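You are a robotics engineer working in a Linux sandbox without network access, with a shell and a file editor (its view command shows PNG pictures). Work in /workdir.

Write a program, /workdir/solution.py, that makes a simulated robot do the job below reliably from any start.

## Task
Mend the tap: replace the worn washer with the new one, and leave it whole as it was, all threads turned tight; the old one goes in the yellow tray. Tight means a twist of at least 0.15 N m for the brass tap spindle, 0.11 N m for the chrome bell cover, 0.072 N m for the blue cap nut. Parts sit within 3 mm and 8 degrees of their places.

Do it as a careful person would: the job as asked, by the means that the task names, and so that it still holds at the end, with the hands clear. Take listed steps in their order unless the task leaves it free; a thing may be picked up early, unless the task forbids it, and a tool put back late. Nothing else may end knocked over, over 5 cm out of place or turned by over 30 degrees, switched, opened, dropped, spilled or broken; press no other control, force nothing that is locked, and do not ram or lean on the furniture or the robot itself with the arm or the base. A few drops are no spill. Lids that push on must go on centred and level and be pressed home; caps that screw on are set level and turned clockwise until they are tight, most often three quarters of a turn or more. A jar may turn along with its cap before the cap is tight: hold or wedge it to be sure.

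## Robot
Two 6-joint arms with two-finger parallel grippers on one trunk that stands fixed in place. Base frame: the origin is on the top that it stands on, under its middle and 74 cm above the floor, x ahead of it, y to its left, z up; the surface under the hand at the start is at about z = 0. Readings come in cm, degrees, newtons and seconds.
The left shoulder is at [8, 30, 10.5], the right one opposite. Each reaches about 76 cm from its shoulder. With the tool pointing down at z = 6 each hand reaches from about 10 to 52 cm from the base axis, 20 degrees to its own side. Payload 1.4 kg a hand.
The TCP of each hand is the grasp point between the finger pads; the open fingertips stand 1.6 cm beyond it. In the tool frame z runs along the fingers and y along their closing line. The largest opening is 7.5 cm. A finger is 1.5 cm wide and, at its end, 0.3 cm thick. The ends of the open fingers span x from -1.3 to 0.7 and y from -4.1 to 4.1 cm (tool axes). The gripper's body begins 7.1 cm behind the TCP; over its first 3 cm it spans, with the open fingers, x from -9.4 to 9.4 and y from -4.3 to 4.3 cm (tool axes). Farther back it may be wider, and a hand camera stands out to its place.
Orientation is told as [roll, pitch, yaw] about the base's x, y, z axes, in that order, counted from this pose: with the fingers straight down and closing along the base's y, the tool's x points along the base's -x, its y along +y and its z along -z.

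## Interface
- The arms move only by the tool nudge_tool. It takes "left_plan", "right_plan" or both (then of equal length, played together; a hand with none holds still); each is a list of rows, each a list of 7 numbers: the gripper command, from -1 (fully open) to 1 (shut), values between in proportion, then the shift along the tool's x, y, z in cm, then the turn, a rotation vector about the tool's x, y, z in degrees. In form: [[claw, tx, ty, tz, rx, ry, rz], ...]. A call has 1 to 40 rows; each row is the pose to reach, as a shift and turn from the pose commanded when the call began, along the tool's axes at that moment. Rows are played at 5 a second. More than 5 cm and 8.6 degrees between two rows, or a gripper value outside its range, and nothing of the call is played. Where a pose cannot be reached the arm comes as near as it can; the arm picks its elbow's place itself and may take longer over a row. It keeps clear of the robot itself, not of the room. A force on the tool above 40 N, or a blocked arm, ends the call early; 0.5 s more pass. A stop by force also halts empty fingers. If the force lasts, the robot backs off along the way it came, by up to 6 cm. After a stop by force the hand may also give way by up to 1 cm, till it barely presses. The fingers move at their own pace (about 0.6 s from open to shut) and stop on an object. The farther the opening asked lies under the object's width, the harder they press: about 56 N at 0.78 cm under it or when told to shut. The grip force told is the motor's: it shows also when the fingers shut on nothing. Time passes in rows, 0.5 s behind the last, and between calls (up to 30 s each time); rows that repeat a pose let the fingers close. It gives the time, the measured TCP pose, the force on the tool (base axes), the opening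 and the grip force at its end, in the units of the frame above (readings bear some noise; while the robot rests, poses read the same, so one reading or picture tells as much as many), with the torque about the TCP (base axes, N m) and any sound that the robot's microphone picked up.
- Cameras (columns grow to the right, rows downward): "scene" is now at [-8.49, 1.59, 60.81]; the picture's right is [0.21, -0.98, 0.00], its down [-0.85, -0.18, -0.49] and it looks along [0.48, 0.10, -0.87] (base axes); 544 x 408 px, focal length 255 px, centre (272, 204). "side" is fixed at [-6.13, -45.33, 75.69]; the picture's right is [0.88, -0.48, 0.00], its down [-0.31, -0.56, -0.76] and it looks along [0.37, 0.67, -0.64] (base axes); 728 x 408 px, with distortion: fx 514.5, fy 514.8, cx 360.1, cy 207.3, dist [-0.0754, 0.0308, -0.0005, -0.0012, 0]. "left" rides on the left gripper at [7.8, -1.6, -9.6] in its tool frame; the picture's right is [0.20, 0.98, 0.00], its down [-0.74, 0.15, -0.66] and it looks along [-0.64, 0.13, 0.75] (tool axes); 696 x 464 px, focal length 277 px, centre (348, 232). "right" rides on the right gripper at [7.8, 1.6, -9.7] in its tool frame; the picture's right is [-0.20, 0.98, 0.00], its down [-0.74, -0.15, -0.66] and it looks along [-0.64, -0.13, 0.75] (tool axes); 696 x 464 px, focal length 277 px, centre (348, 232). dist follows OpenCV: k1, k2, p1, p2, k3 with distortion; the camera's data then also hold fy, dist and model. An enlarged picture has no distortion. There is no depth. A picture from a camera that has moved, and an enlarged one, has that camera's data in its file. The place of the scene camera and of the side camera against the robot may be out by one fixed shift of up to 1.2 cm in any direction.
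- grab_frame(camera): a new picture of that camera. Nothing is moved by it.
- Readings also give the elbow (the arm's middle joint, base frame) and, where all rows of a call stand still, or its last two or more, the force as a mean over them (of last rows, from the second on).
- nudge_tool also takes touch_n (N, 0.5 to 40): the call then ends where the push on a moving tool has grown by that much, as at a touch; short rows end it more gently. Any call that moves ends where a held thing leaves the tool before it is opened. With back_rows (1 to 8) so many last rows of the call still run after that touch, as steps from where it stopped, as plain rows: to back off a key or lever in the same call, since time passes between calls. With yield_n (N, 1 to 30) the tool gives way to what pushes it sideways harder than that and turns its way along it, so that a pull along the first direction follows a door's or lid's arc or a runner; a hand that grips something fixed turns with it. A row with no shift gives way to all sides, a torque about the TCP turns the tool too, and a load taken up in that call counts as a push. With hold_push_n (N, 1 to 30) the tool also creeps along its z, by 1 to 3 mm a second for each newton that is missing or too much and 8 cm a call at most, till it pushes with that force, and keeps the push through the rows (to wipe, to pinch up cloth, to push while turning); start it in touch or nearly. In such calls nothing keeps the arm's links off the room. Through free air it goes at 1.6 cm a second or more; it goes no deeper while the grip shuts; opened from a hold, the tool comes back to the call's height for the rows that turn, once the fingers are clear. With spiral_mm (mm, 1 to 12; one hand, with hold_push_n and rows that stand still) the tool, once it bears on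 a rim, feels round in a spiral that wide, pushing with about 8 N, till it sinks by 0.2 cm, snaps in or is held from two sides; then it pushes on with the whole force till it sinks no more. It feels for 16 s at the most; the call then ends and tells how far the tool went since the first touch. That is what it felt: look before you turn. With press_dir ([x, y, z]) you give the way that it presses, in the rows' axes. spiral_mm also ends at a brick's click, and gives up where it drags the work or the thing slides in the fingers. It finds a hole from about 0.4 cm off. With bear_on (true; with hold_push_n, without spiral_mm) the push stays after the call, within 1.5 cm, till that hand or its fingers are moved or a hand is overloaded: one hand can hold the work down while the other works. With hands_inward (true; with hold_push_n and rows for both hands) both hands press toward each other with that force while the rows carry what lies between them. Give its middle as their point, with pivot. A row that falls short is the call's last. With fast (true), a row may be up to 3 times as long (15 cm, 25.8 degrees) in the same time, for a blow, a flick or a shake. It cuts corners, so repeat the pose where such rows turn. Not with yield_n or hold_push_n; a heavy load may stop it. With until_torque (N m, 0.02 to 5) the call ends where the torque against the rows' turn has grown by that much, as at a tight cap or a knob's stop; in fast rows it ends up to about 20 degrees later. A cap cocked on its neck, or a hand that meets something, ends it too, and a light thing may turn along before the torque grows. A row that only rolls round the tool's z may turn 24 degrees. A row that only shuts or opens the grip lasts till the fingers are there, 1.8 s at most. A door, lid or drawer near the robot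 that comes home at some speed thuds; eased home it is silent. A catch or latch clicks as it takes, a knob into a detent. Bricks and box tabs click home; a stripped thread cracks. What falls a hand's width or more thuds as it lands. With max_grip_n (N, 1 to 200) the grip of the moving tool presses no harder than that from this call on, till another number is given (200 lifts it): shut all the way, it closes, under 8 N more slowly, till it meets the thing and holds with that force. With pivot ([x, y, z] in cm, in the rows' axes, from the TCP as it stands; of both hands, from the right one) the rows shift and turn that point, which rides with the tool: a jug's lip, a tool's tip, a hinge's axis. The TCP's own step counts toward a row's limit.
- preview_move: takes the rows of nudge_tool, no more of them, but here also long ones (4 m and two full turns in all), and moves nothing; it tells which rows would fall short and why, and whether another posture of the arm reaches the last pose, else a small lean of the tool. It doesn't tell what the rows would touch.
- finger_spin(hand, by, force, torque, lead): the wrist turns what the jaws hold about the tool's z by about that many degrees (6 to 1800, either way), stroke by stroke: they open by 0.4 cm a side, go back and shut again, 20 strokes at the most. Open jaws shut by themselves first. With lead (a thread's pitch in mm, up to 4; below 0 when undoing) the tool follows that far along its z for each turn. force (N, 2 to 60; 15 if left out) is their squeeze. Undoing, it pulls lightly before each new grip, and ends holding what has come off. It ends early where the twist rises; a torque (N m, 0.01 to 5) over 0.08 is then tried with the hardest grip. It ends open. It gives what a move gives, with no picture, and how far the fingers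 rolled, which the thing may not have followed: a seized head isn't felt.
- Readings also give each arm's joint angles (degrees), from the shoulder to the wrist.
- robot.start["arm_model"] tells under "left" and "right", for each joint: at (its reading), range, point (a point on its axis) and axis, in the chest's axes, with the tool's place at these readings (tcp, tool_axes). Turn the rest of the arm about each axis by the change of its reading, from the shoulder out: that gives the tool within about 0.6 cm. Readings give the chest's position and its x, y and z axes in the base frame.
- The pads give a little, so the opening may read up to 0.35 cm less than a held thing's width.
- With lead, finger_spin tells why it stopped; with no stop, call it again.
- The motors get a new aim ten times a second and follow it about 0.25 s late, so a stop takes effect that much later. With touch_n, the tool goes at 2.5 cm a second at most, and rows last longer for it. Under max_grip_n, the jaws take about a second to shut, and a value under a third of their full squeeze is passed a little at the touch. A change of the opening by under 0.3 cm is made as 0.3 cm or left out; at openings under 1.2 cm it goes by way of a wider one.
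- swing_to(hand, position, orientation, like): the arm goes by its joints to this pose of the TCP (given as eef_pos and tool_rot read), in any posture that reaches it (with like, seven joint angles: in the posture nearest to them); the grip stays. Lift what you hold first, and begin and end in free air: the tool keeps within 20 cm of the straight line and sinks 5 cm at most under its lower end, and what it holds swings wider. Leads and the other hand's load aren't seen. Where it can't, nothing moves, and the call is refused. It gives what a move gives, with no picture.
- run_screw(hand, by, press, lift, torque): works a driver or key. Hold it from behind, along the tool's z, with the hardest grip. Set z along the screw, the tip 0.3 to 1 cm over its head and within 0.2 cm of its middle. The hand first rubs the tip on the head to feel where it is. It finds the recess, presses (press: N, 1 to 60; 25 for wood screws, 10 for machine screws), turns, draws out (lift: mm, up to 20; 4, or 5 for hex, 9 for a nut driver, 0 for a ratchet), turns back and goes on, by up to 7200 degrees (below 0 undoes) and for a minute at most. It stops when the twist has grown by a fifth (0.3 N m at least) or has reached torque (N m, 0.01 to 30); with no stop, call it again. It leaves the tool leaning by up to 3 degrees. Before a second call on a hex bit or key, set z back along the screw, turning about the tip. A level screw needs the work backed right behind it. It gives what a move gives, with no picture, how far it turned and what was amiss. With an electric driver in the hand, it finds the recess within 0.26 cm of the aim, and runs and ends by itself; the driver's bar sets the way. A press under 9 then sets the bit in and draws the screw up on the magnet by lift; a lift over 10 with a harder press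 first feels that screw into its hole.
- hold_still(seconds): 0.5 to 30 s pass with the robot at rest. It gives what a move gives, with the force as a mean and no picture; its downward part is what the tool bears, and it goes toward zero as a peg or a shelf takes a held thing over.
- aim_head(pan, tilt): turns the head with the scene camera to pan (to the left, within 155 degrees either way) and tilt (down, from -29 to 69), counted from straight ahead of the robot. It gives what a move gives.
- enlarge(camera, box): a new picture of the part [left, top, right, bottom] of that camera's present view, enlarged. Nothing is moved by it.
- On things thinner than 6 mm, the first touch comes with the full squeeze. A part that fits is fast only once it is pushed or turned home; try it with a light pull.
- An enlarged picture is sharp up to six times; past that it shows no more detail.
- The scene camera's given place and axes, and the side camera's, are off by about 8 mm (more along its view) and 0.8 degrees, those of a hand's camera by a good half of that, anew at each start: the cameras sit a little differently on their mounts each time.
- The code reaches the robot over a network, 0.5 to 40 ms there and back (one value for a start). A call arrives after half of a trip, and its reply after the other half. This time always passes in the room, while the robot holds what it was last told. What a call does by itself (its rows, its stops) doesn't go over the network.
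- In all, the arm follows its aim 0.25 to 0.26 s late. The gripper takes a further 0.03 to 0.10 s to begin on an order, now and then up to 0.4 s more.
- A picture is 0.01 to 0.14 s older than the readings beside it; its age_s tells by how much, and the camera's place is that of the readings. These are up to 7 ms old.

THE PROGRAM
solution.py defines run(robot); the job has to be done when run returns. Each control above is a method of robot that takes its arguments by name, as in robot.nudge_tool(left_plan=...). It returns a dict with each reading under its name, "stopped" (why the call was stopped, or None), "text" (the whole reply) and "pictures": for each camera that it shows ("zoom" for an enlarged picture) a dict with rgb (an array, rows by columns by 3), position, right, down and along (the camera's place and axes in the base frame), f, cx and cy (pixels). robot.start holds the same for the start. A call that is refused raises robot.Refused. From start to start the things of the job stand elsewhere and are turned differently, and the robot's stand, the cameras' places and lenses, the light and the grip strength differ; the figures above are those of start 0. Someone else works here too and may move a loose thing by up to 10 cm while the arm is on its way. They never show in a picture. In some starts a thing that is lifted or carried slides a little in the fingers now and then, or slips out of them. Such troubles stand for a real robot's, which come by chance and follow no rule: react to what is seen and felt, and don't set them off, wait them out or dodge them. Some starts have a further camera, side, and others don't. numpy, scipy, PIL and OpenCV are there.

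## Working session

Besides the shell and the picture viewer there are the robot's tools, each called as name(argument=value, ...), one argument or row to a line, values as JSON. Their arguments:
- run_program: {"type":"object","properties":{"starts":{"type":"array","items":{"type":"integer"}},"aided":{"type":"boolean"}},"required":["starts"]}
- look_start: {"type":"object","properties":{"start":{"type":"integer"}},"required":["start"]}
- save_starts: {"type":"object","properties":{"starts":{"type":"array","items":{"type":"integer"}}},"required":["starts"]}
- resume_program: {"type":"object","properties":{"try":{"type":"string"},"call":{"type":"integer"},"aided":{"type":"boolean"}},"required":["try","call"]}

Start 0 reads:
time_s: 0.0
left_eef_pos: [39.68, 29.66, 13.02]
left_tool_rot: [-0.3, 0.8, -0.5]
left_contact_force: [0.2, -0.4, 0.5]
left_moment: [0.0, -0.02, -0.01]
left_grip_width: 7.5
left_grasp_force: 0.1
left_joint angles: [0.4, 25.4, 0.0, 72.4, 83.0, 89.7, -0.1]
left_elbow: [19.31, 29.9, 34.38]
right_eef_pos: [39.76, -29.63, 11.83]
right_tool_rot: [0.3, 0.5, -0.1]
right_contact_force: [0.1, 0.6, 0.4]
right_moment: [0.0, 0.01, 0.05]
right_grip_width: 7.5
right_grasp_force: 0.0
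right_joint angles: [0.4, 25.1, 0.0, 75.4, 80.0, 89.7, 0.5]
right_elbow: [19.17, -29.91, 34.41]
chest position: [0.02, -0.0, 10.5]
chest axes: [[1.0, 0.0, 0.0], [0.0, 1.0, 0.0], [0.0, 0.0, 1.0]]
head pan, tilt: [12.0, 60.7]
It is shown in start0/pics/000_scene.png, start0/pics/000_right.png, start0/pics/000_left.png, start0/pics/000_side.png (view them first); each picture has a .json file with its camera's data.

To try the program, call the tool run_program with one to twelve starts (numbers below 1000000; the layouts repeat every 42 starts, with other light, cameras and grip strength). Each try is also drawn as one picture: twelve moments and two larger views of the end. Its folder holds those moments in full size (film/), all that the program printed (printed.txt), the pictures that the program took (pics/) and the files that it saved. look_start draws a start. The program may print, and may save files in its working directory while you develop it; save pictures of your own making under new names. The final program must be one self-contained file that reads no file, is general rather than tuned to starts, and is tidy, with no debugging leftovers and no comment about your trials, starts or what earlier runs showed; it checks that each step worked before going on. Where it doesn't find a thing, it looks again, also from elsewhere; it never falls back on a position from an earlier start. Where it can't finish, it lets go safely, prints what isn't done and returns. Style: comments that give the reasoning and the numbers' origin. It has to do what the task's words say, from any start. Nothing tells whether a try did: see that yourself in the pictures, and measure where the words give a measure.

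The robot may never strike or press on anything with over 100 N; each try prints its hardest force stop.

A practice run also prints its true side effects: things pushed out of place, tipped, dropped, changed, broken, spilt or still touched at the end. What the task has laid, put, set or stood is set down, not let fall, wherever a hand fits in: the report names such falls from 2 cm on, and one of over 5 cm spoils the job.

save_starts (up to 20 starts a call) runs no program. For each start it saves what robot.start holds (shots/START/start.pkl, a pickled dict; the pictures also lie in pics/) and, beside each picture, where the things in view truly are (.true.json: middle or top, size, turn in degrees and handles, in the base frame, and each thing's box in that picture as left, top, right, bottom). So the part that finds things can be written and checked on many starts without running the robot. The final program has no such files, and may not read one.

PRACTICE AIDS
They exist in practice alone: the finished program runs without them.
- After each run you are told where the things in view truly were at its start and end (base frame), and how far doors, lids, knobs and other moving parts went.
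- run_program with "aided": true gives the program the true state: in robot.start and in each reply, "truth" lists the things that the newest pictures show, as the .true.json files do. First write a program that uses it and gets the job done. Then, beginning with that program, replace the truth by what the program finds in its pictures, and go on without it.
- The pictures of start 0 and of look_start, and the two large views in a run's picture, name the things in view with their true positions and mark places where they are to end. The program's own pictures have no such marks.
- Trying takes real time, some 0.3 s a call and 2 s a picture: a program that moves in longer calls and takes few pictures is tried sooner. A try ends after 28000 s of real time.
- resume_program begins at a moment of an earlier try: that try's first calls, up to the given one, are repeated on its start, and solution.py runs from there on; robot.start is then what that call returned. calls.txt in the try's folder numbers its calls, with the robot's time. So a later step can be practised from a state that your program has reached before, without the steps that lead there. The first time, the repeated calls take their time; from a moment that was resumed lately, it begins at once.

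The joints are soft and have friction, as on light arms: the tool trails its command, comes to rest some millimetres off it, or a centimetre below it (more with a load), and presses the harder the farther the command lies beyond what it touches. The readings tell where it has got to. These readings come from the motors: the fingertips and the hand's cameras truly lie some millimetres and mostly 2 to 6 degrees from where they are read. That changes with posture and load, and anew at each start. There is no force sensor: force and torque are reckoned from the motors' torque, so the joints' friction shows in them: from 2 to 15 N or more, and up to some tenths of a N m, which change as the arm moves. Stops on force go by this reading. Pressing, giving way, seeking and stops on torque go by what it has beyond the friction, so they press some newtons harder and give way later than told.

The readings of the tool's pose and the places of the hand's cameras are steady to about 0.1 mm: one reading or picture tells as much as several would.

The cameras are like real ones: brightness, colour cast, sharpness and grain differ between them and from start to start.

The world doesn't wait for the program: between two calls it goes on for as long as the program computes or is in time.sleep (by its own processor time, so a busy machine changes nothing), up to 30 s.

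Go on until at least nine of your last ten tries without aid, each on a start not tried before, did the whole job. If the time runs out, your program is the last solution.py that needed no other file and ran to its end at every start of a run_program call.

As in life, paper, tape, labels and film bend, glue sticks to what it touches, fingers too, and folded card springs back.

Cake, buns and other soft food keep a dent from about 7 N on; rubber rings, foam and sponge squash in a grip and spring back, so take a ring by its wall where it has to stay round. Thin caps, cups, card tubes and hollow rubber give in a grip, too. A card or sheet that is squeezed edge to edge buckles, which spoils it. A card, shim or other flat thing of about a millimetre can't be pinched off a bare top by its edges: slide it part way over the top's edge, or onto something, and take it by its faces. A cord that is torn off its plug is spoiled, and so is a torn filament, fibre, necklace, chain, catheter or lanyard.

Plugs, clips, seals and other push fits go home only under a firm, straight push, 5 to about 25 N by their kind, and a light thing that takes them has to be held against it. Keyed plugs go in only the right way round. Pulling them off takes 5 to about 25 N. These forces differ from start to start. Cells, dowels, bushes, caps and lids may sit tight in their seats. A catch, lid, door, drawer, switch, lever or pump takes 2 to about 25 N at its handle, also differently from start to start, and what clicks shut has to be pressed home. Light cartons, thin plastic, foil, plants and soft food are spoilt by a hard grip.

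```bash
cd /workdir; ls -laR . | head -60; nproc; free -g; python3 -V; python3 -c "import cv2, scipy, numpy; print(cv2.__version__, scipy.__version__, numpy.__version__)"; pip list 2>/dev/null
```

```text
.:
total 16
drwxr-xr-x  4 agent agent 4096 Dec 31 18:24 .
drwxr-xr-x 22 root  root  4096 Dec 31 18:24 ..
drwxr-xr-x  2 agent agent 4096 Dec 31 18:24 pics
drwxr-xr-x  3 agent agent 4096 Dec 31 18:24 start0

./pics:
total 8
drwxr-xr-x 2 agent agent 4096 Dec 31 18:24 .
drwxr-xr-x 4 agent agent 4096 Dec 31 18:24 ..

./start0:
total 12
drwxr-xr-x 3 agent agent 4096 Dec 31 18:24 .
drwxr-xr-x 4 agent agent 4096 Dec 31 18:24 ..
drwxr-xr-x 2 agent agent 4096 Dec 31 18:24 pics

./start0/pics:
total 1516
drwxr-xr-x 2 agent agent   4096 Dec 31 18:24 .
drwxr-xr-x 3 agent agent   4096 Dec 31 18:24 ..
-rw-r--r-- 1 agent agent    190 Jan  1  1970 000_left.json
-rw-r--r-- 1 agent agent 394270 Jan  1  1970 000_left.png
-rw-r--r-- 1 agent agent    196 Jan  1  1970 000_right.json
-rw-r--r-- 1 agent agent 352124 Jan  1  1970 000_right.png
-rw-r--r-- 1 agent agent    194 Jan  1  1970 000_scene.json
-rw-r--r-- 1 agent agent 362258 Jan  1  1970 000_scene.png
-rw-r--r-- 1 agent agent    276 Jan  1  1970 000_side.json
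-rw-r--r-- 1 agent agent 413534 Jan  1  1970 000_side.png
2
               total        used        free      shared  buff/cache   available
Mem:               3           0           3           0           0           3
Swap:              0           0           0
Python 3.13.15
4.12.0 1.16.1 2.3.5
```

View /workdir/start0/pics/000_scene.png

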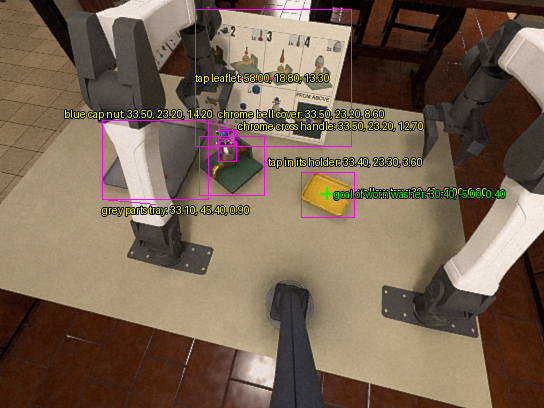

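View /workdir/start0/pics/000_side.png

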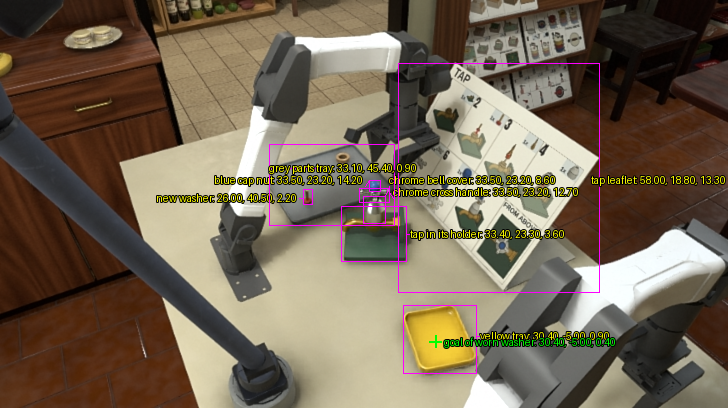

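View /workdir/start0/pics/000_right.png

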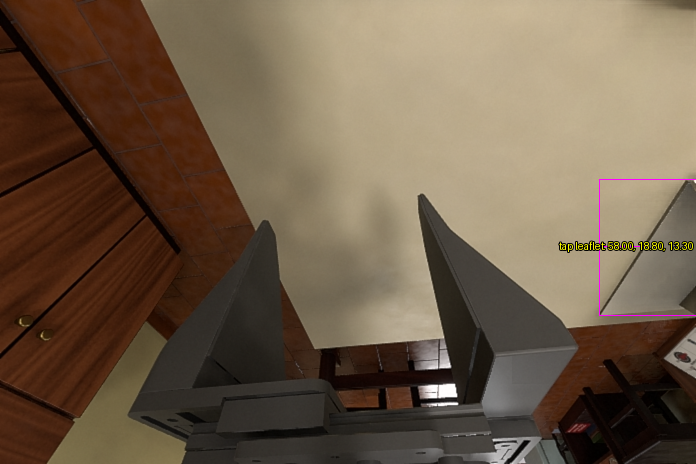

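View /workdir/start0/pics/000_left.png

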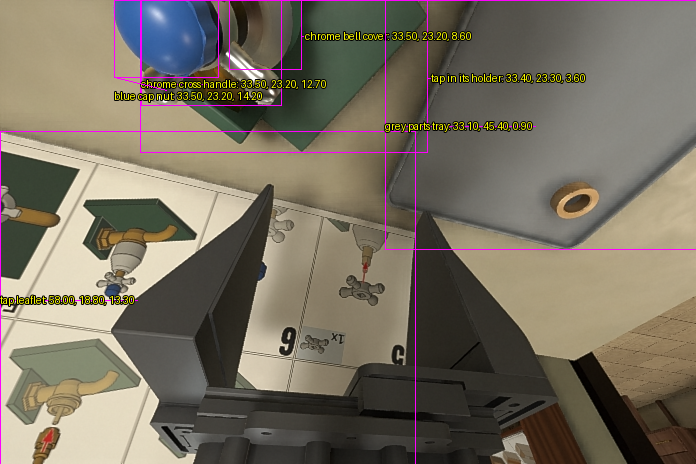

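save_starts(
  starts=[0,1,2,3,4,5,6,7,8,9,10,11,12,13,14,15,16,17,18,19],
)

```text
shots/0: start.pkl, pics/000_scene.true.json, pics/000_right.true.json, pics/000_left.true.json, pics/000_side.true.json
shots/1: start.pkl, pics/000_scene.true.json, pics/000_right.true.json, pics/000_left.true.json, pics/000_side.true.json
shots/2: start.pkl, pics/000_scene.true.json, pics/000_right.true.json, pics/000_left.true.json, pics/000_side.true.json
shots/3: start.pkl, pics/000_scene.true.json, pics/000_right.true.json, pics/000_left.true.json, pics/000_side.true.json
shots/4: start.pkl, pics/000_scene.true.json, pics/000_right.true.json, pics/000_left.true.json, pics/000_side.true.json
shots/5: start.pkl, pics/000_scene.true.json, pics/000_right.true.json, pics/000_left.true.json, pics/000_side.true.json
shots/6: start.pkl, pics/000_scene.true.json, pics/000_right.true.json, pics/000_left.true.json, pics/000_side.true.json
shots/7: start.pkl, pics/000_scene.true.json, pics/000_right.true.json, pics/000_left.true.json, pics/000_side.true.json
shots/8: start.pkl, pics/000_scene.true.json, pics/000_right.true.json, pics/000_left.true.json, pics/000_side.true.json
shots/9: start.pkl, pics/000_scene.true.json, pics/000_right.true.json, pics/000_left.true.json, pics/000_side.true.json
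shots/10: start.pkl, pics/000_scene.true.json, pics/000_right.true.json, pics/000_left.true.json, pics/000_side.true.json
shots/11: start.pkl, pics/000_scene.true.json, pics/000_right.true.json, pics/000_left.true.json, pics/000_side.true.json
shots/12: start.pkl, pics/000_scene.true.json, pics/000_right.true.json, pics/000_left.true.json, pics/000_side.true.json
shots/13: start.pkl, pics/000_scene.true.json, pics/000_right.true.json, pics/000_left.true.json, pics/000_side.true.json
shots/14: start.pkl, pics/000_scene.true.json, pics/000_right.true.json, pics/000_left.true.json, pics/000_side.true.json
shots/15: start.pkl, pics/000_scene.true.json, pics/000_right.true.json, pics/000_left.true.json, pics/000_side.true.json
shots/16: start.pkl, pics/000_scene.true.json, pics/000_right.true.json, pics/000_left.true.json, pics/000_side.true.json
shots/17: start.pkl, pics/000_scene.true.json, pics/000_right.true.json, pics/000_left.true.json, pics/000_side.true.json
shots/18: start.pkl, pics/000_scene.true.json, pics/000_right.true.json, pics/000_left.true.json, pics/000_side.true.json
shots/19: start.pkl, pics/000_scene.true.json, pics/000_right.true.json, pics/000_left.true.json, pics/000_side.true.json
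```

```bash
cd /workdir; cat start0/pics/*.json; echo; ls -R shots | head -40; cat shots/0/pics/*.true.json
```

```text
{"position": [31.9, 28.12, 22.8], "right": [-0.1919, 0.9814, -0.0036], "down": [0.7497, 0.149, 0.6447], "along": [0.6333, 0.121, -0.7644], "f": 276.8, "cx": 348.0, "cy": 232.0, "age_s": 0.1}{"position": [32.14, -28.07, 21.55], "right": [0.2069, 0.9784, 0.0029], "down": [0.7442, -0.1592, 0.6487], "along": [0.6351, -0.132, -0.7611], "f": 276.8, "cx": 348.0, "cy": 232.0, "age_s": 0.094}{"position": [-8.49, 1.59, 60.81], "right": [0.2072, -0.9783, 0.0], "down": [-0.8535, -0.1808, -0.4887], "along": [0.4781, 0.1013, -0.8725], "f": 255.0, "cx": 272.0, "cy": 204.0, "age_s": 0.118}{"position": [-6.13, -45.33, 75.69], "right": [0.8761, -0.4822, 0.0], "down": [-0.3109, -0.5649, -0.7644], "along": [0.3686, 0.6696, -0.6448], "f": 514.5, "cx": 360.1, "cy": 207.3, "fy": 514.8, "dist": [-0.0754, 0.0308, -0.0005, -0.0012, 0], "model": "radial", "age_s": 0.103}
shots:
0
1
10
11
12
13
14
15
16
17
18
19
2
3
4
5
6
7
8
9

shots/0:
pics
start.pkl

shots/0/pics:
000_left.json
000_left.png
000_left.true.json
000_right.json
000_right.png
000_right.true.json
000_scene.json
000_scene.png
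000_scene.true.json
000_side.json
000_side.png
000_side.true.json

{"time_s": 0.0, "things": [{"name": "tap in its holder", "centre": [33.4, 23.3, 3.6], "size": [14.0, 13.3, 7.1], "yaw": -120.0, "tilt": 0, "foot_top_z": [0.0, 7.1], "box": [140, 0, 427, 152]}, {"name": "new washer", "centre": [26.0, 40.5, 2.2], "size": [1.9, 1.9, 3.4], "yaw": -91.0, "tilt": 0, "foot_top_z": [0.5, 3.9]}, {"name": "chrome cross handle", "centre": [33.5, 23.2, 12.7], "size": [5.8, 5.8, 1.2], "yaw": -120.0, "tilt": 0, "foot_top_z": [12.1, 13.3], "box": [141, 0, 281, 105]}, {"name": "chrome bell cover", "centre": [33.5, 23.2, 8.6], "size": [4.4, 4.4, 4.7], "yaw": -120.0, "tilt": 0, "foot_top_z": [6.2, 10.9], "box": [229, 0, 301, 69]}, {"name": "blue cap nut", "centre": [33.5, 23.2, 14.2], "size": [2.1, 2.1, 1.8], "yaw": -120.0, "tilt": 0, "foot_top_z": [13.3, 15.1], "box": [114, 0, 218, 77]}, {"name": "canilla scrap", "top": [30.4, -5.0, 0.4], "size": [11.4, 9.4], "yaw": -107.0}, {"name": "tap leaflet", "centre": [58.0, 18.8, 13.3], "size": [42.0, 19.3, 26.5], "yaw": -91.0, "tilt": 0, "foot_top_z": [0.0, 26.5], "box": [0, 131, 415, 464]}, {"name": "grey parts tray", "centre": [33.1, 45.4, 0.9], "size": [22.0, 26.0, 1.7], "yaw": -91.0, "tilt": 0, "foot_top_z": [0.0, 1.7], "box": [385, 0, 696, 249]}, {"name": "yellow tray", "centre": [30.4, -5.0, 0.9], "size": [12.0, 10.0, 1.8], "yaw": -107.0, "tilt": 0, "foot_top_z": [0.0, 1.8]}]}{"time_s": 0.0, "things": [{"name": "tap in its holder", "centre": [33.4, 23.3, 3.6], "size": [14.0, 13.3, 7.1], "yaw": -120.0, "tilt": 0, "foot_top_z": [0.0, 7.1]}, {"name": "new washer", "centre": [26.0, 40.5, 2.2], "size": [1.9, 1.9, 3.4], "yaw": -91.0, "tilt": 0, "foot_top_z": [0.5, 3.9]}, {"name": "chrome cross handle", "centre": [33.5, 23.2, 12.7], "size": [5.8,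 5.8, 1.2], "yaw": -120.0, "tilt": 0, "foot_top_z": [12.1, 13.3]}, {"name": "chrome bell cover", "centre": [33.5, 23.2, 8.6], "size": [4.4, 4.4, 4.7], "yaw": -120.0, "tilt": 0, "foot_top_z": [6.2, 10.9]}, {"name": "blue cap nut", "centre": [33.5, 23.2, 14.2], "size": [2.1, 2.1, 1.8], "yaw": -120.0, "tilt": 0, "foot_top_z": [13.3, 15.1]}, {"name": "canilla scrap", "top": [30.4, -5.0, 0.4], "size": [11.4, 9.4], "yaw": -107.0}, {"name": "tap leaflet", "centre": [58.0, 18.8, 13.3], "size": [42.0, 19.3, 26.5], "yaw": -91.0, "tilt": 0, "foot_top_z": [0.0, 26.5], "box": [599, 179, 696, 315]}, {"name": "grey parts tray", "centre": [33.1, 45.4, 0.9], "size": [22.0, 26.0, 1.7], "yaw": -91.0, "tilt": 0, "foot_top_z": [0.0, 1.7]}, {"name": "yellow tray", "centre": [30.4, -5.0, 0.9], "size": [12.0, 10.0, 1.8], "yaw": -107.0, "tilt": 0, "foot_top_z": [0.0, 1.8]}]}{"time_s": 0.0, "things": [{"name": "tap in its holder", "centre": [33.4, 23.3, 3.6], "size": [14.0, 13.3, 7.1], "yaw": -120.0, "tilt": 0, "foot_top_z": [0.0, 7.1], "box": [199, 136, 264, 195]}, {"name": "new washer", "centre": [26.0, 40.5, 2.2], "size": [1.9, 1.9, 3.4], "yaw": -91.0, "tilt": 0, "foot_top_z": [0.5, 3.9]}, {"name": "chrome cross handle", "centre": [33.5, 23.2, 12.7], "size": [5.8, 5.8, 1.2], "yaw": -120.0, "tilt": 0, "foot_top_z": [12.1, 13.3], "box": [215, 130, 234, 145]}, {"name": "chrome bell cover", "centre": [33.5, 23.2, 8.6], "size": [4.4, 4.4, 4.7], "yaw": -120.0, "tilt": 0, "foot_top_z": [6.2, 10.9], "box": [218, 141, 236, 161]}, {"name": "blue cap nut", "centre": [33.5, 23.2, 14.2], "size": [2.1, 2.1, 1.8], "yaw": -120.0, "tilt": 0, "foot_top_z": [13.3, 15.1], "box": [219, 128, 228, 138]}, {"name": "canilla scrap", "top": [30.4, -5.0, 0.4], "size": [11.4, 9.4], "yaw": -107.0}, {"name": "tap leaflet",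 "centre": [58.0, 18.8, 13.3], "size": [42.0, 19.3, 26.5], "yaw": -91.0, "tilt": 0, "foot_top_z": [0.0, 26.5], "box": [195, 9, 351, 146]}, {"name": "grey parts tray", "centre": [33.1, 45.4, 0.9], "size": [22.0, 26.0, 1.7], "yaw": -91.0, "tilt": 0, "foot_top_z": [0.0, 1.7], "box": [102, 120, 208, 199]}, {"name": "yellow tray", "centre": [30.4, -5.0, 0.9], "size": [12.0, 10.0, 1.8], "yaw": -107.0, "tilt": 0, "foot_top_z": [0.0, 1.8], "box": [301, 172, 354, 217]}]}{"time_s": 0.0, "things": [{"name": "tap in its holder", "centre": [33.4, 23.3, 3.6], "size": [14.0, 13.3, 7.1], "yaw": -120.0, "tilt": 0, "foot_top_z": [0.0, 7.1], "box": [341, 206, 406, 261]}, {"name": "new washer", "centre": [26.0, 40.5, 2.2], "size": [1.9, 1.9, 3.4], "yaw": -91.0, "tilt": 0, "foot_top_z": [0.5, 3.9], "box": [303, 189, 312, 204]}, {"name": "chrome cross handle", "centre": [33.5, 23.2, 12.7], "size": [5.8, 5.8, 1.2], "yaw": -120.0, "tilt": 0, "foot_top_z": [12.1, 13.3], "box": [359, 188, 389, 202]}, {"name": "chrome bell cover", "centre": [33.5, 23.2, 8.6], "size": [4.4, 4.4, 4.7], "yaw": -120.0, "tilt": 0, "foot_top_z": [6.2, 10.9], "box": [363, 196, 385, 223]}, {"name": "blue cap nut", "centre": [33.5, 23.2, 14.2], "size": [2.1, 2.1, 1.8], "yaw": -120.0, "tilt": 0, "foot_top_z": [13.3, 15.1], "box": [369, 180, 380, 191]}, {"name": "canilla scrap", "top": [30.4, -5.0, 0.4], "size": [11.4, 9.4], "yaw": -107.0}, {"name": "tap leaflet", "centre": [58.0, 18.8, 13.3], "size": [42.0, 19.3, 26.5], "yaw": -91.0, "tilt": 0, "foot_top_z": [0.0, 26.5], "box": [398, 63, 599, 292]}, {"name": "grey parts tray", "centre": [33.1, 45.4, 0.9], "size": [22.0, 26.0, 1.7], "yaw": -91.0, "tilt": 0, "foot_top_z": [0.0, 1.7], "box": [269, 144, 394, 225]}, {"name": "yellow tray", "centre": [30.4, -5.0, 0.9], "size": [12.0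, 10.0, 1.8], "yaw": -107.0, "tilt": 0, "foot_top_z": [0.0, 1.8], "box": [403, 305, 476, 373]}]}
```

save_starts(
  starts=[20,21,22,23,24,25,26,27,28,29,30,31,32,33,34,35,36,37,38,39],
)

```text
shots/20: start.pkl, pics/000_scene.true.json, pics/000_right.true.json, pics/000_left.true.json, pics/000_side.true.json
shots/21: start.pkl, pics/000_scene.true.json, pics/000_right.true.json, pics/000_left.true.json, pics/000_side.true.json
shots/22: start.pkl, pics/000_scene.true.json, pics/000_right.true.json, pics/000_left.true.json, pics/000_side.true.json
shots/23: start.pkl, pics/000_scene.true.json, pics/000_right.true.json, pics/000_left.true.json, pics/000_side.true.json
shots/24: start.pkl, pics/000_scene.true.json, pics/000_right.true.json, pics/000_left.true.json, pics/000_side.true.json
shots/25: start.pkl, pics/000_scene.true.json, pics/000_right.true.json, pics/000_left.true.json, pics/000_side.true.json
shots/26: start.pkl, pics/000_scene.true.json, pics/000_right.true.json, pics/000_left.true.json, pics/000_side.true.json
shots/27: start.pkl, pics/000_scene.true.json, pics/000_right.true.json, pics/000_left.true.json, pics/000_side.true.json
shots/28: start.pkl, pics/000_scene.true.json, pics/000_right.true.json, pics/000_left.true.json, pics/000_side.true.json
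shots/29: start.pkl, pics/000_scene.true.json, pics/000_right.true.json, pics/000_left.true.json, pics/000_side.true.json
shots/30: start.pkl, pics/000_scene.true.json, pics/000_right.true.json, pics/000_left.true.json, pics/000_side.true.json
shots/31: start.pkl, pics/000_scene.true.json, pics/000_right.true.json, pics/000_left.true.json, pics/000_side.true.json
shots/32: start.pkl, pics/000_scene.true.json, pics/000_right.true.json, pics/000_left.true.json, pics/000_side.true.json
shots/33: start.pkl, pics/000_scene.true.json, pics/000_right.true.json, pics/000_left.true.json, pics/000_side.true.json
shots/34: start.pkl, pics/000_scene.true.json, pics/000_right.true.json, pics/000_left.true.json, pics/000_side.true.json
shots/35: start.pkl, pics/000_scene.true.json, pics/000_right.true.json, pics/000_left.true.json, pics/000_side.true.json
shots/36: start.pkl, pics/000_scene.true.json, pics/000_right.true.json, pics/000_left.true.json, pics/000_side.true.json
shots/37: start.pkl, pics/000_scene.true.json, pics/000_right.true.json, pics/000_left.true.json, pics/000_side.true.json
shots/38: start.pkl, pics/000_scene.true.json, pics/000_right.true.json, pics/000_left.true.json, pics/000_side.true.json
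shots/39: start.pkl, pics/000_scene.true.json, pics/000_right.true.json, pics/000_left.true.json, pics/000_side.true.json
```

save_starts(
  starts=[40,41,42,43],
)

```text
shots/40: start.pkl, pics/000_scene.true.json, pics/000_right.true.json, pics/000_left.true.json, pics/000_side.true.json
shots/41: start.pkl, pics/000_scene.true.json, pics/000_right.true.json, pics/000_left.true.json, pics/000_side.true.json
shots/42: start.pkl, pics/000_scene.true.json, pics/000_right.true.json, pics/000_left.true.json, pics/000_side.true.json
shots/43: start.pkl, pics/000_scene.true.json, pics/000_right.true.json, pics/000_left.true.json, pics/000_side.true.json
```

```bash
cd /workdir; python3 -c "
import pickle, json, numpy as np
d=pickle.load(open('shots/0/start.pkl','rb'))
for k,v in d.items():
    if k=='pictures':
        for c,p in v.items(): print(c,{kk:(vv.shape if hasattr(vv,'shape') and kk=='rgb' else vv) for kk,vv in p.items()})
    else: print(k,repr(v))
for s in range(44):
    t=json.load(open(f'shots/{s}/pics/000_scene.true.json'))['things']
    d=pickle.load(open(f'shots/{s}/start.pkl','rb'))
    o=''
    for x in t:
        if x['name'] in ('tap in its holder','new washer','grey parts tray','yellow tray','tap leaflet'):
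            o+=' | %s %s %s'%(x['name'][:6],x['centre'],x['yaw'])
    print(s,o,'side' in d['pictures'], len(t))
"
```

```text
stopped None
text 'time_s: 0.0\nleft_eef_pos: [39.68, 29.66, 13.02]\nleft_tool_rot: [-0.3, 0.8, -0.5]\nleft_contact_force: [0.2, -0.4, 0.5]\nleft_moment: [0.0, -0.02, -0.01]\nleft_grip_width: 7.5\nleft_grasp_force: 0.1\nleft_joint angles: [0.4, 25.4, 0.0, 72.4, 83.0, 89.7, -0.1]\nleft_elbow: [19.31, 29.9, 34.38]\nright_eef_pos: [39.76, -29.63, 11.83]\nright_tool_rot: [0.3, 0.5, -0.1]\nright_contact_force: [0.1, 0.6, 0.4]\nright_moment: [0.0, 0.01, 0.05]\nright_grip_width: 7.5\nright_grasp_force: 0.0\nright_joint angles: [0.4, 25.1, 0.0, 75.4, 80.0, 89.7, 0.5]\nright_elbow: [19.17, -29.91, 34.41]\nchest position: [0.02, -0.0, 10.5]\nchest axes: [[1.0, 0.0, 0.0], [0.0, 1.0, 0.0], [0.0, 0.0, 1.0]]\nhead pan, tilt: [12.0, 60.7]'
time_s 0.0
left_eef_pos [39.68, 29.66, 13.02]
left_tool_rot [-0.3, 0.8, -0.5]
left_contact_force [0.2, -0.4, 0.5]
left_moment [0.0, -0.02, -0.01]
left_grip_width 7.5
left_grasp_force 0.1
left_joint angles [0.4, 25.4, 0.0, 72.4, 83.0, 89.7, -0.1]
left_elbow [19.31, 29.9, 34.38]
right_eef_pos [39.76, -29.63, 11.83]
right_tool_rot [0.3, 0.5, -0.1]
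right_contact_force [0.1, 0.6, 0.4]
right_moment [0.0, 0.01, 0.05]
right_grip_width 7.5
right_grasp_force 0.0
right_joint angles [0.4, 25.1, 0.0, 75.4, 80.0, 89.7, 0.5]
right_elbow [19.17, -29.91, 34.41]
chest position [0.02, -0.0, 10.5]
chest axes [[1.0, 0.0, 0.0], [0.0, 1.0, 0.0], [0.0, 0.0, 1.0]]
head pan, tilt [12.0, 60.7]
scene {'position': array([-8.49,  1.59, 60.81]), 'right': array([ 0.2072, -0.9783,  0.    ]), 'down': array([-0.8535, -0.1808, -0.4887]), 'along': array([ 0.4781,  0.1013, -0.8725]), 'f': 255.0, 'cx': 272.0, 'cy': 204.0, 'age_s': 0.118, 'rgb': (408, 544, 3)}
right {'position': array([ 32.14, -28.07,  21.55]), 'right': array([0.2069, 0.9784, 0.0029]), 'down': array([ 0.7442, -0.1592,  0.6487]), 'along': array([ 0.6351, -0.132 , -0.7611]), 'f': 276.8, 'cx': 348.0, 'cy': 232.0, 'age_s': 0.094, 'rgb': (464, 696, 3)}
left {'position': array([31.9 , 28.12, 22.8 ]), 'right': array([-0.1919,  0.9814, -0.0036]), 'down': array([0.7497, 0.149 , 0.6447]), 'along': array([ 0.6333,  0.121 , -0.7644]), 'f': 276.8, 'cx': 348.0, 'cy': 232.0, 'age_s': 0.1, 'rgb': (464, 696, 3)}
side {'position': array([ -6.13, -45.33,  75.69]), 'right': array([ 0.8761, -0.4822,  0.    ]), 'down': array([-0.3109, -0.5649, -0.7644]), 'along': array([ 0.3686,  0.6696, -0.6448]), 'f': 514.5, 'cx': 360.1, 'cy': 207.3, 'fy': 514.8, 'dist': array([-0.0754,  0.0308, -0.0005, -0.0012,  0.    ]), 'model': 'radial', 'age_s': 0.103, 'rgb': (408, 728, 3)}
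arm_model {'left': {'at': [0.43, 25.4, 0.01, 72.43, 82.98, 89.66, -0.06], 'range': [[-148.0, 173.0], [-88.0, 118.0], [0.0, 0.0], [2.0, 175.0], [-88.0, 88.0], [2.0, 178.0], [-118.0, 118.0]], 'point': [[6.0, 30.0, -4.09], [8.0, 29.98, 0.0], [8.0, 29.98, 0.0], [19.32, 29.9, 23.85], [44.41, 29.71, 26.46], [48.26, 29.69, 19.01], [44.26, 29.69, 15.53]], 'axis': [[0.0, 0.0, -1.0], [0.0074, 1.0, 0.0], [0.0, 0.0, 0.0], [0.0074, 1.0, 0.0], [0.0074, 1.0, 0.0], [0.9999, -0.0074, -0.014], [0.014, 0.0059, 0.9999]], 'slides': [False, False, False, False, False, False, False], 'tcp': [39.67, 29.66, 2.5], 'tool_axes': [[-0.9999, 0.0086, 0.0139], [0.0085, 0.9999, -0.006], [-0.014, -0.0059, -0.9999]]}, 'right': {'at': [0.38, 25.13, 0.0, 75.36, 80.02, 89.66, 0.46], 'range': [[-148.0, 173.0], [-88.0, 118.0], [0.0, 0.0], [2.0, 175.0], [-88.0, 88.0], [2.0, 178.0], [-118.0, 118.0]], 'point': [[6.0, -30.0, -4.09], [8.0, -29.98, 0.0], [8.0, -29.98, 0.0], [19.21, -29.91, 23.91], [44.39, -29.74, 25.34], [48.28, -29.72, 17.91], [44.29, -29.73, 14.41]], 'axis': [[0.0, 0.0, 1.0], [-0.0066, 1.0, 0.0], [0.0, 0.0, 0.0], [-0.0066, 1.0, 0.0], [-0.0066, 1.0, 0.0], [-0.9999, -0.0066, 0.0089], [-0.0089, 0.0058, -0.9999]], 'slides': [False, False, False, False, False, False, False], 'tcp': [39.78, -29.64, 1.35], 'tool_axes': [[-1.0, 0.0015, 0.0089], [0.0015, 1.0, 0.0058], [-0.0089, 0.0058, -0.9999]]}}
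0  | tap in [33.4, 23.3, 3.6] -120.0 | new wa [26.0, 40.5, 2.2] -91.0 | tap le [58.0, 18.8, 13.3] -91.0 | grey p [33.1, 45.4, 0.9] -91.0 | yellow [30.4, -5.0, 0.9] -107.0 True 9
1  | tap in [29.8, 9.6, 3.6] -108.0 | new wa [25.3, 42.7, 2.2] -73.0 | yellow [36.8, -9.7, 0.9] -88.0 | grey p [30.6, 49.5, 0.9] -73.0 | tap le [57.7, 11.8, 13.3] -89.0 True 9
2  | tap in [31.1, 11.5, 3.6] -95.0 | new wa [31.2, 37.5, 2.2] -67.0 | yellow [39.3, -14.3, 0.9] -65.0 | grey p [35.7, 44.9, 0.9] -67.0 | tap le [63.5, 14.5, 13.3] -90.0 True 9
3  | tap in [24.5, 9.0, 3.6] -104.0 | new wa [25.8, 30.6, 2.2] -87.0 | grey p [32.5, 36.0, 0.9] -87.0 | yellow [31.7, -14.4, 0.9] -68.0 | tap le [57.6, 8.9, 13.3] -90.0 True 10
4  | tap in [36.2, 3.8, 3.6] -130.0 | new wa [26.4, 30.1, 2.2] -78.0 | grey p [32.2, 36.5, 0.9] -78.0 | yellow [30.8, -16.0, 0.9] -54.0 | tap le [58.5, 9.5, 13.3] -90.0 True 9
5  | tap in [26.8, 2.2, 3.6] -104.0 | new wa [30.9, 28.3, 2.2] -94.0 | grey p [38.3, 32.8, 0.9] -94.0 | yellow [44.2, -18.4, 0.9] -103.0 | tap le [63.5, 9.5, 13.3] -90.0 True 10
6  | tap in [29.1, 15.6, 3.6] -96.0 | new wa [22.1, 43.1, 2.2] -89.0 | tap le [53.6, 20.3, 13.3] -90.0 | grey p [29.0, 48.1, 0.9] -89.0 | yellow [34.0, -2.9, 0.9] -55.0 True 10
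7  | tap in [28.7, 16.3, 3.6] -95.0 | new wa [30.8, 35.8, 2.2] -83.0 | grey p [37.1, 41.5, 0.9] -83.0 | yellow [36.5, -9.2, 0.9] -104.0 | tap le [62.8, 21.0, 13.3] -89.0 True 9
8  | tap in [25.7, -3.1, 3.6] -128.0 | new wa [30.9, 26.6, 2.2] -90.0 | grey p [37.9, 31.5, 0.9] -90.0 | yellow [40.1, -22.7, 0.9] -116.0 | tap le [62.7, 0.2, 13.3] -91.0 True 9
9  | tap in [18.6, 5.2, 3.6] -77.0 | new wa [26.8, 31.7, 2.2] -86.0 | grey p [33.5, 37.2, 0.9] -86.0 | yellow [33.1, -15.8, 0.9] -66.0 | tap le [58.5, 9.5, 13.3] -90.0 True 10
10  | tap in [15.8, 4.6, 3.6] -148.0 | new wa [26.6, 32.2, 2.2] -80.0 | grey p [32.6, 38.3, 0.9] -80.0 | yellow [39.5, -17.2, 0.9] -97.0 | tap le [58.5, 9.5, 13.3] -90.0 True 9
11  | tap in [40.9, 16.9, 3.6] -47.0 | new wa [31.2, 44.6, 2.2] -83.0 | tap le [63.5, 24.5, 13.3] -90.0 | grey p [37.5, 50.4, 0.9] -83.0 | yellow [42.8, -3.8, 0.9] -110.0 True 10
12  | tap in [21.2, 10.9, 3.6] -106.0 | new wa [26.9, 33.3, 2.2] -90.0 | grey p [34.0, 38.2, 0.9] -90.0 | tap le [58.5, 14.5, 13.3] -90.0 | yellow [31.9, -7.0, 0.9] -102.0 True 10
13  | tap in [38.8, 8.1, 3.6] -155.0 | new wa [44.3, 30.1, 2.2] -133.0 | grey p [52.9, 29.0, 0.9] -133.0 | tap le [54.4, -6.4, 13.3] -133.0 | yellow [23.8, -8.8, 0.9] -141.0 True 9
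14  | tap in [34.7, 6.9, 3.6] -158.0 | new wa [31.6, 29.6, 2.2] -85.0 | grey p [38.2, 35.2, 0.9] -85.0 | yellow [35.0, -10.5, 0.9] -101.0 | tap le [63.5, 9.5, 13.3] -90.0 True 10
15  | tap in [21.3, 8.2, 3.6] -112.0 | new wa [25.2, 29.7, 2.2] -88.0 | grey p [32.1, 35.0, 0.9] -88.0 | yellow [40.7, -18.1, 0.9] -115.0 | tap le [57.5, 12.4, 13.3] -90.0 True 9
16  | tap in [38.8, 10.4, 3.6] -49.0 | new wa [30.1, 29.2, 2.2] -94.0 | grey p [37.5, 33.7, 0.9] -94.0 | yellow [35.3, -7.0, 0.9] -91.0 | tap le [63.5, 9.5, 13.3] -90.0 True 9
17  | tap in [24.4, 18.2, 3.6] -81.0 | new wa [25.4, 40.3, 2.2] -75.0 | tap le [58.5, 19.5, 13.3] -90.0 | grey p [30.9, 46.9, 0.9] -75.0 | yellow [31.7, -4.8, 0.9] -72.0 True 9
18  | tap in [31.0, 14.9, 3.6] -94.0 | new wa [20.2, 40.1, 2.2] -86.0 | tap le [52.8, 14.0, 13.3] -93.0 | grey p [26.9, 45.6, 0.9] -86.0 | yellow [25.6, -0.6, 0.9] -91.0 True 9
19  | tap in [30.9, 8.5, 3.6] -65.0 | new wa [30.9, 32.8, 2.2] -76.0 | grey p [36.5, 39.3, 0.9] -76.0 | yellow [40.1, -9.7, 0.9] -78.0 | tap le [63.5, 14.5, 13.3] -90.0 True 9
20  | tap in [30.7, 10.1, 3.6] -90.0 | new wa [31.4, 37.4, 2.2] -89.0 | grey p [38.4, 42.5, 0.9] -89.0 | yellow [41.2, -11.0, 0.9] -96.0 | tap le [63.2, 18.7, 13.3] -91.0 True 10
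21  | tap in [27.3, 10.8, 3.6] -103.0 | new wa [25.7, 40.8, 2.2] -81.0 | tap le [58.2, 17.3, 13.3] -91.0 | grey p [31.8, 46.8, 0.9] -81.0 | yellow [35.8, -6.3, 0.9] -80.0 True 9
22  | tap in [26.3, 7.7, 3.6] -72.0 | new wa [30.4, 33.0, 2.2] -73.0 | grey p [35.7, 39.7, 0.9] -73.0 | yellow [36.5, -15.5, 0.9] -62.0 | tap le [63.0, 6.1, 13.3] -91.0 True 9
23  | tap in [38.2, 11.8, 3.6] -104.0 | new wa [30.3, 31.5, 2.2] -90.0 | grey p [37.4, 36.5, 0.9] -90.0 | yellow [39.2, -15.7, 0.9] -113.0 | tap le [62.0, 10.1, 13.3] -91.0 True 9
24  | tap in [27.9, 9.9, 3.6] -102.0 | new wa [26.1, 28.3, 2.2] -93.0 | grey p [33.4, 33.0, 0.9] -93.0 | yellow [37.2, -13.8, 0.9] -105.0 | tap le [58.4, 7.4, 13.3] -91.0 True 9
25  | tap in [32.2, 15.4, 3.6] -63.0 | new wa [30.0, 39.3, 2.2] -99.0 | grey p [37.7, 43.1, 0.9] -99.0 | tap le [63.5, 19.5, 13.3] -90.0 | yellow [36.0, -4.9, 0.9] -65.0 True 9
26  | tap in [35.9, 3.2, 3.6] -145.0 | new wa [30.7, 28.4, 2.2] -85.0 | grey p [37.3, 33.9, 0.9] -85.0 | yellow [36.3, -21.4, 0.9] -107.0 | tap le [63.5, 9.5, 13.3] -90.0 True 9
27  | tap in [33.3, -2.2, 3.6] -129.0 | new wa [25.1, 23.6, 2.2] -77.0 | grey p [30.8, 30.0, 0.9] -77.0 | yellow [35.0, -22.0, 0.9] -87.0 | tap le [57.6, 8.6, 13.3] -91.0 True 9
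28  | tap in [41.2, 8.8, 3.6] -95.0 | new wa [32.0, 32.4, 2.2] -88.0 | grey p [38.8, 37.7, 0.9] -88.0 | yellow [38.3, -7.8, 0.9] -73.0 | tap le [63.5, 14.5, 13.3] -90.0 True 9
29  | tap in [35.1, 19.9, 3.6] -94.0 | new wa [20.0, 35.5, 2.2] -90.0 | grey p [27.0, 40.5, 0.9] -90.0 | tap le [53.5, 14.5, 13.3] -90.0 | yellow [28.8, -1.6, 0.9] -99.0 True 10
30  | tap in [39.9, 17.5, 3.6] -81.0 | new wa [30.6, 36.1, 2.2] -89.0 | grey p [37.5, 41.3, 0.9] -89.0 | tap le [62.8, 17.1, 13.3] -92.0 | yellow [30.3, -1.2, 0.9] -74.0 True 10
31  | tap in [38.3, 19.1, 3.6] -125.0 | new wa [30.7, 39.2, 2.2] -79.0 | grey p [36.6, 45.5, 0.9] -79.0 | yellow [35.2, -10.7, 0.9] -110.0 | tap le [63.5, 19.5, 13.3] -90.0 True 10
32  | tap in [36.4, 9.0, 3.6] -52.0 | new wa [26.7, 29.3, 2.2] -89.0 | grey p [33.6, 34.4, 0.9] -89.0 | yellow [31.8, -18.2, 0.9] -79.0 | tap le [58.5, 9.5, 13.3] -90.0 True 9
33  | tap in [24.4, 16.8, 3.6] -45.0 | new wa [31.1, 37.8, 2.2] -83.0 | grey p [37.4, 43.6, 0.9] -83.0 | yellow [40.9, -8.7, 0.9] -63.0 | tap le [63.5, 19.5, 13.3] -90.0 True 9
34  | tap in [24.4, 7.1, 3.6] -17.0 | new wa [21.7, 38.5, 2.2] -86.0 | yellow [32.4, -15.6, 0.9] -87.0 | tap le [53.6, 14.6, 13.3] -90.0 | grey p [28.3, 44.0, 0.9] -86.0 True 9
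35  | tap in [38.4, 12.0, 3.6] -64.0 | new wa [30.8, 31.3, 2.2] -84.0 | grey p [37.2, 37.0, 0.9] -84.0 | yellow [40.0, -11.5, 0.9] -101.0 | tap le [63.0, 13.5, 13.3] -91.0 True 9
36  | tap in [40.1, 19.6, 3.6] -81.0 | new wa [31.9, 42.8, 2.2] -90.0 | grey p [38.9, 47.8, 0.9] -90.0 | tap le [63.5, 24.5, 13.3] -90.0 | yellow [35.5, -2.4, 0.9] -90.0 True 10
37  | tap in [40.3, 11.3, 3.6] -31.0 | new wa [31.3, 37.6, 2.2] -88.0 | grey p [38.1, 42.8, 0.9] -88.0 | yellow [38.5, -8.7, 0.9] -66.0 | tap le [63.5, 14.5, 13.3] -90.0 True 9
38  | tap in [33.8, 7.6, 3.6] -66.0 | new wa [25.7, 32.0, 2.2] -94.0 | grey p [33.1, 36.5, 0.9] -94.0 | yellow [38.9, -17.8, 0.9] -90.0 | tap le [58.5, 9.5, 13.3] -90.0 True 9
39  | tap in [32.8, 7.2, 3.6] -114.0 | new wa [45.3, 29.9, 2.2] -126.0 | grey p [53.9, 29.8, 0.9] -126.0 | tap le [55.1, -6.3, 13.3] -135.0 | yellow [19.3, -6.1, 0.9] -123.0 True 9
40  | tap in [23.8, 7.4, 3.6] -48.0 | new wa [25.0, 37.6, 2.2] -81.0 | grey p [31.1, 43.7, 0.9] -81.0 | yellow [37.8, -10.5, 0.9] -96.0 | tap le [57.8, 13.9, 13.3] -90.0 True 9
41  | tap in [33.8, 16.5, 3.6] -42.0 | new wa [31.5, 40.6, 2.2] -89.0 | grey p [38.4, 45.7, 0.9] -89.0 | yellow [35.4, -11.3, 0.9] -78.0 | tap le [63.5, 19.5, 13.3] -90.0 True 9
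42  | tap in [33.4, 23.3, 3.6] -120.0 | new wa [26.0, 40.5, 2.2] -91.0 | tap le [58.0, 18.8, 13.3] -91.0 | grey p [33.1, 45.4, 0.9] -91.0 | yellow [30.4, -5.0, 0.9] -107.0 True 9
43  | tap in [29.8, 9.6, 3.6] -108.0 | new wa [25.3, 42.7, 2.2] -73.0 | yellow [36.8, -9.7, 0.9] -88.0 | grey p [30.6, 49.5, 0.9] -73.0 | tap le [57.7, 11.8, 13.3] -89.0 True 9
```

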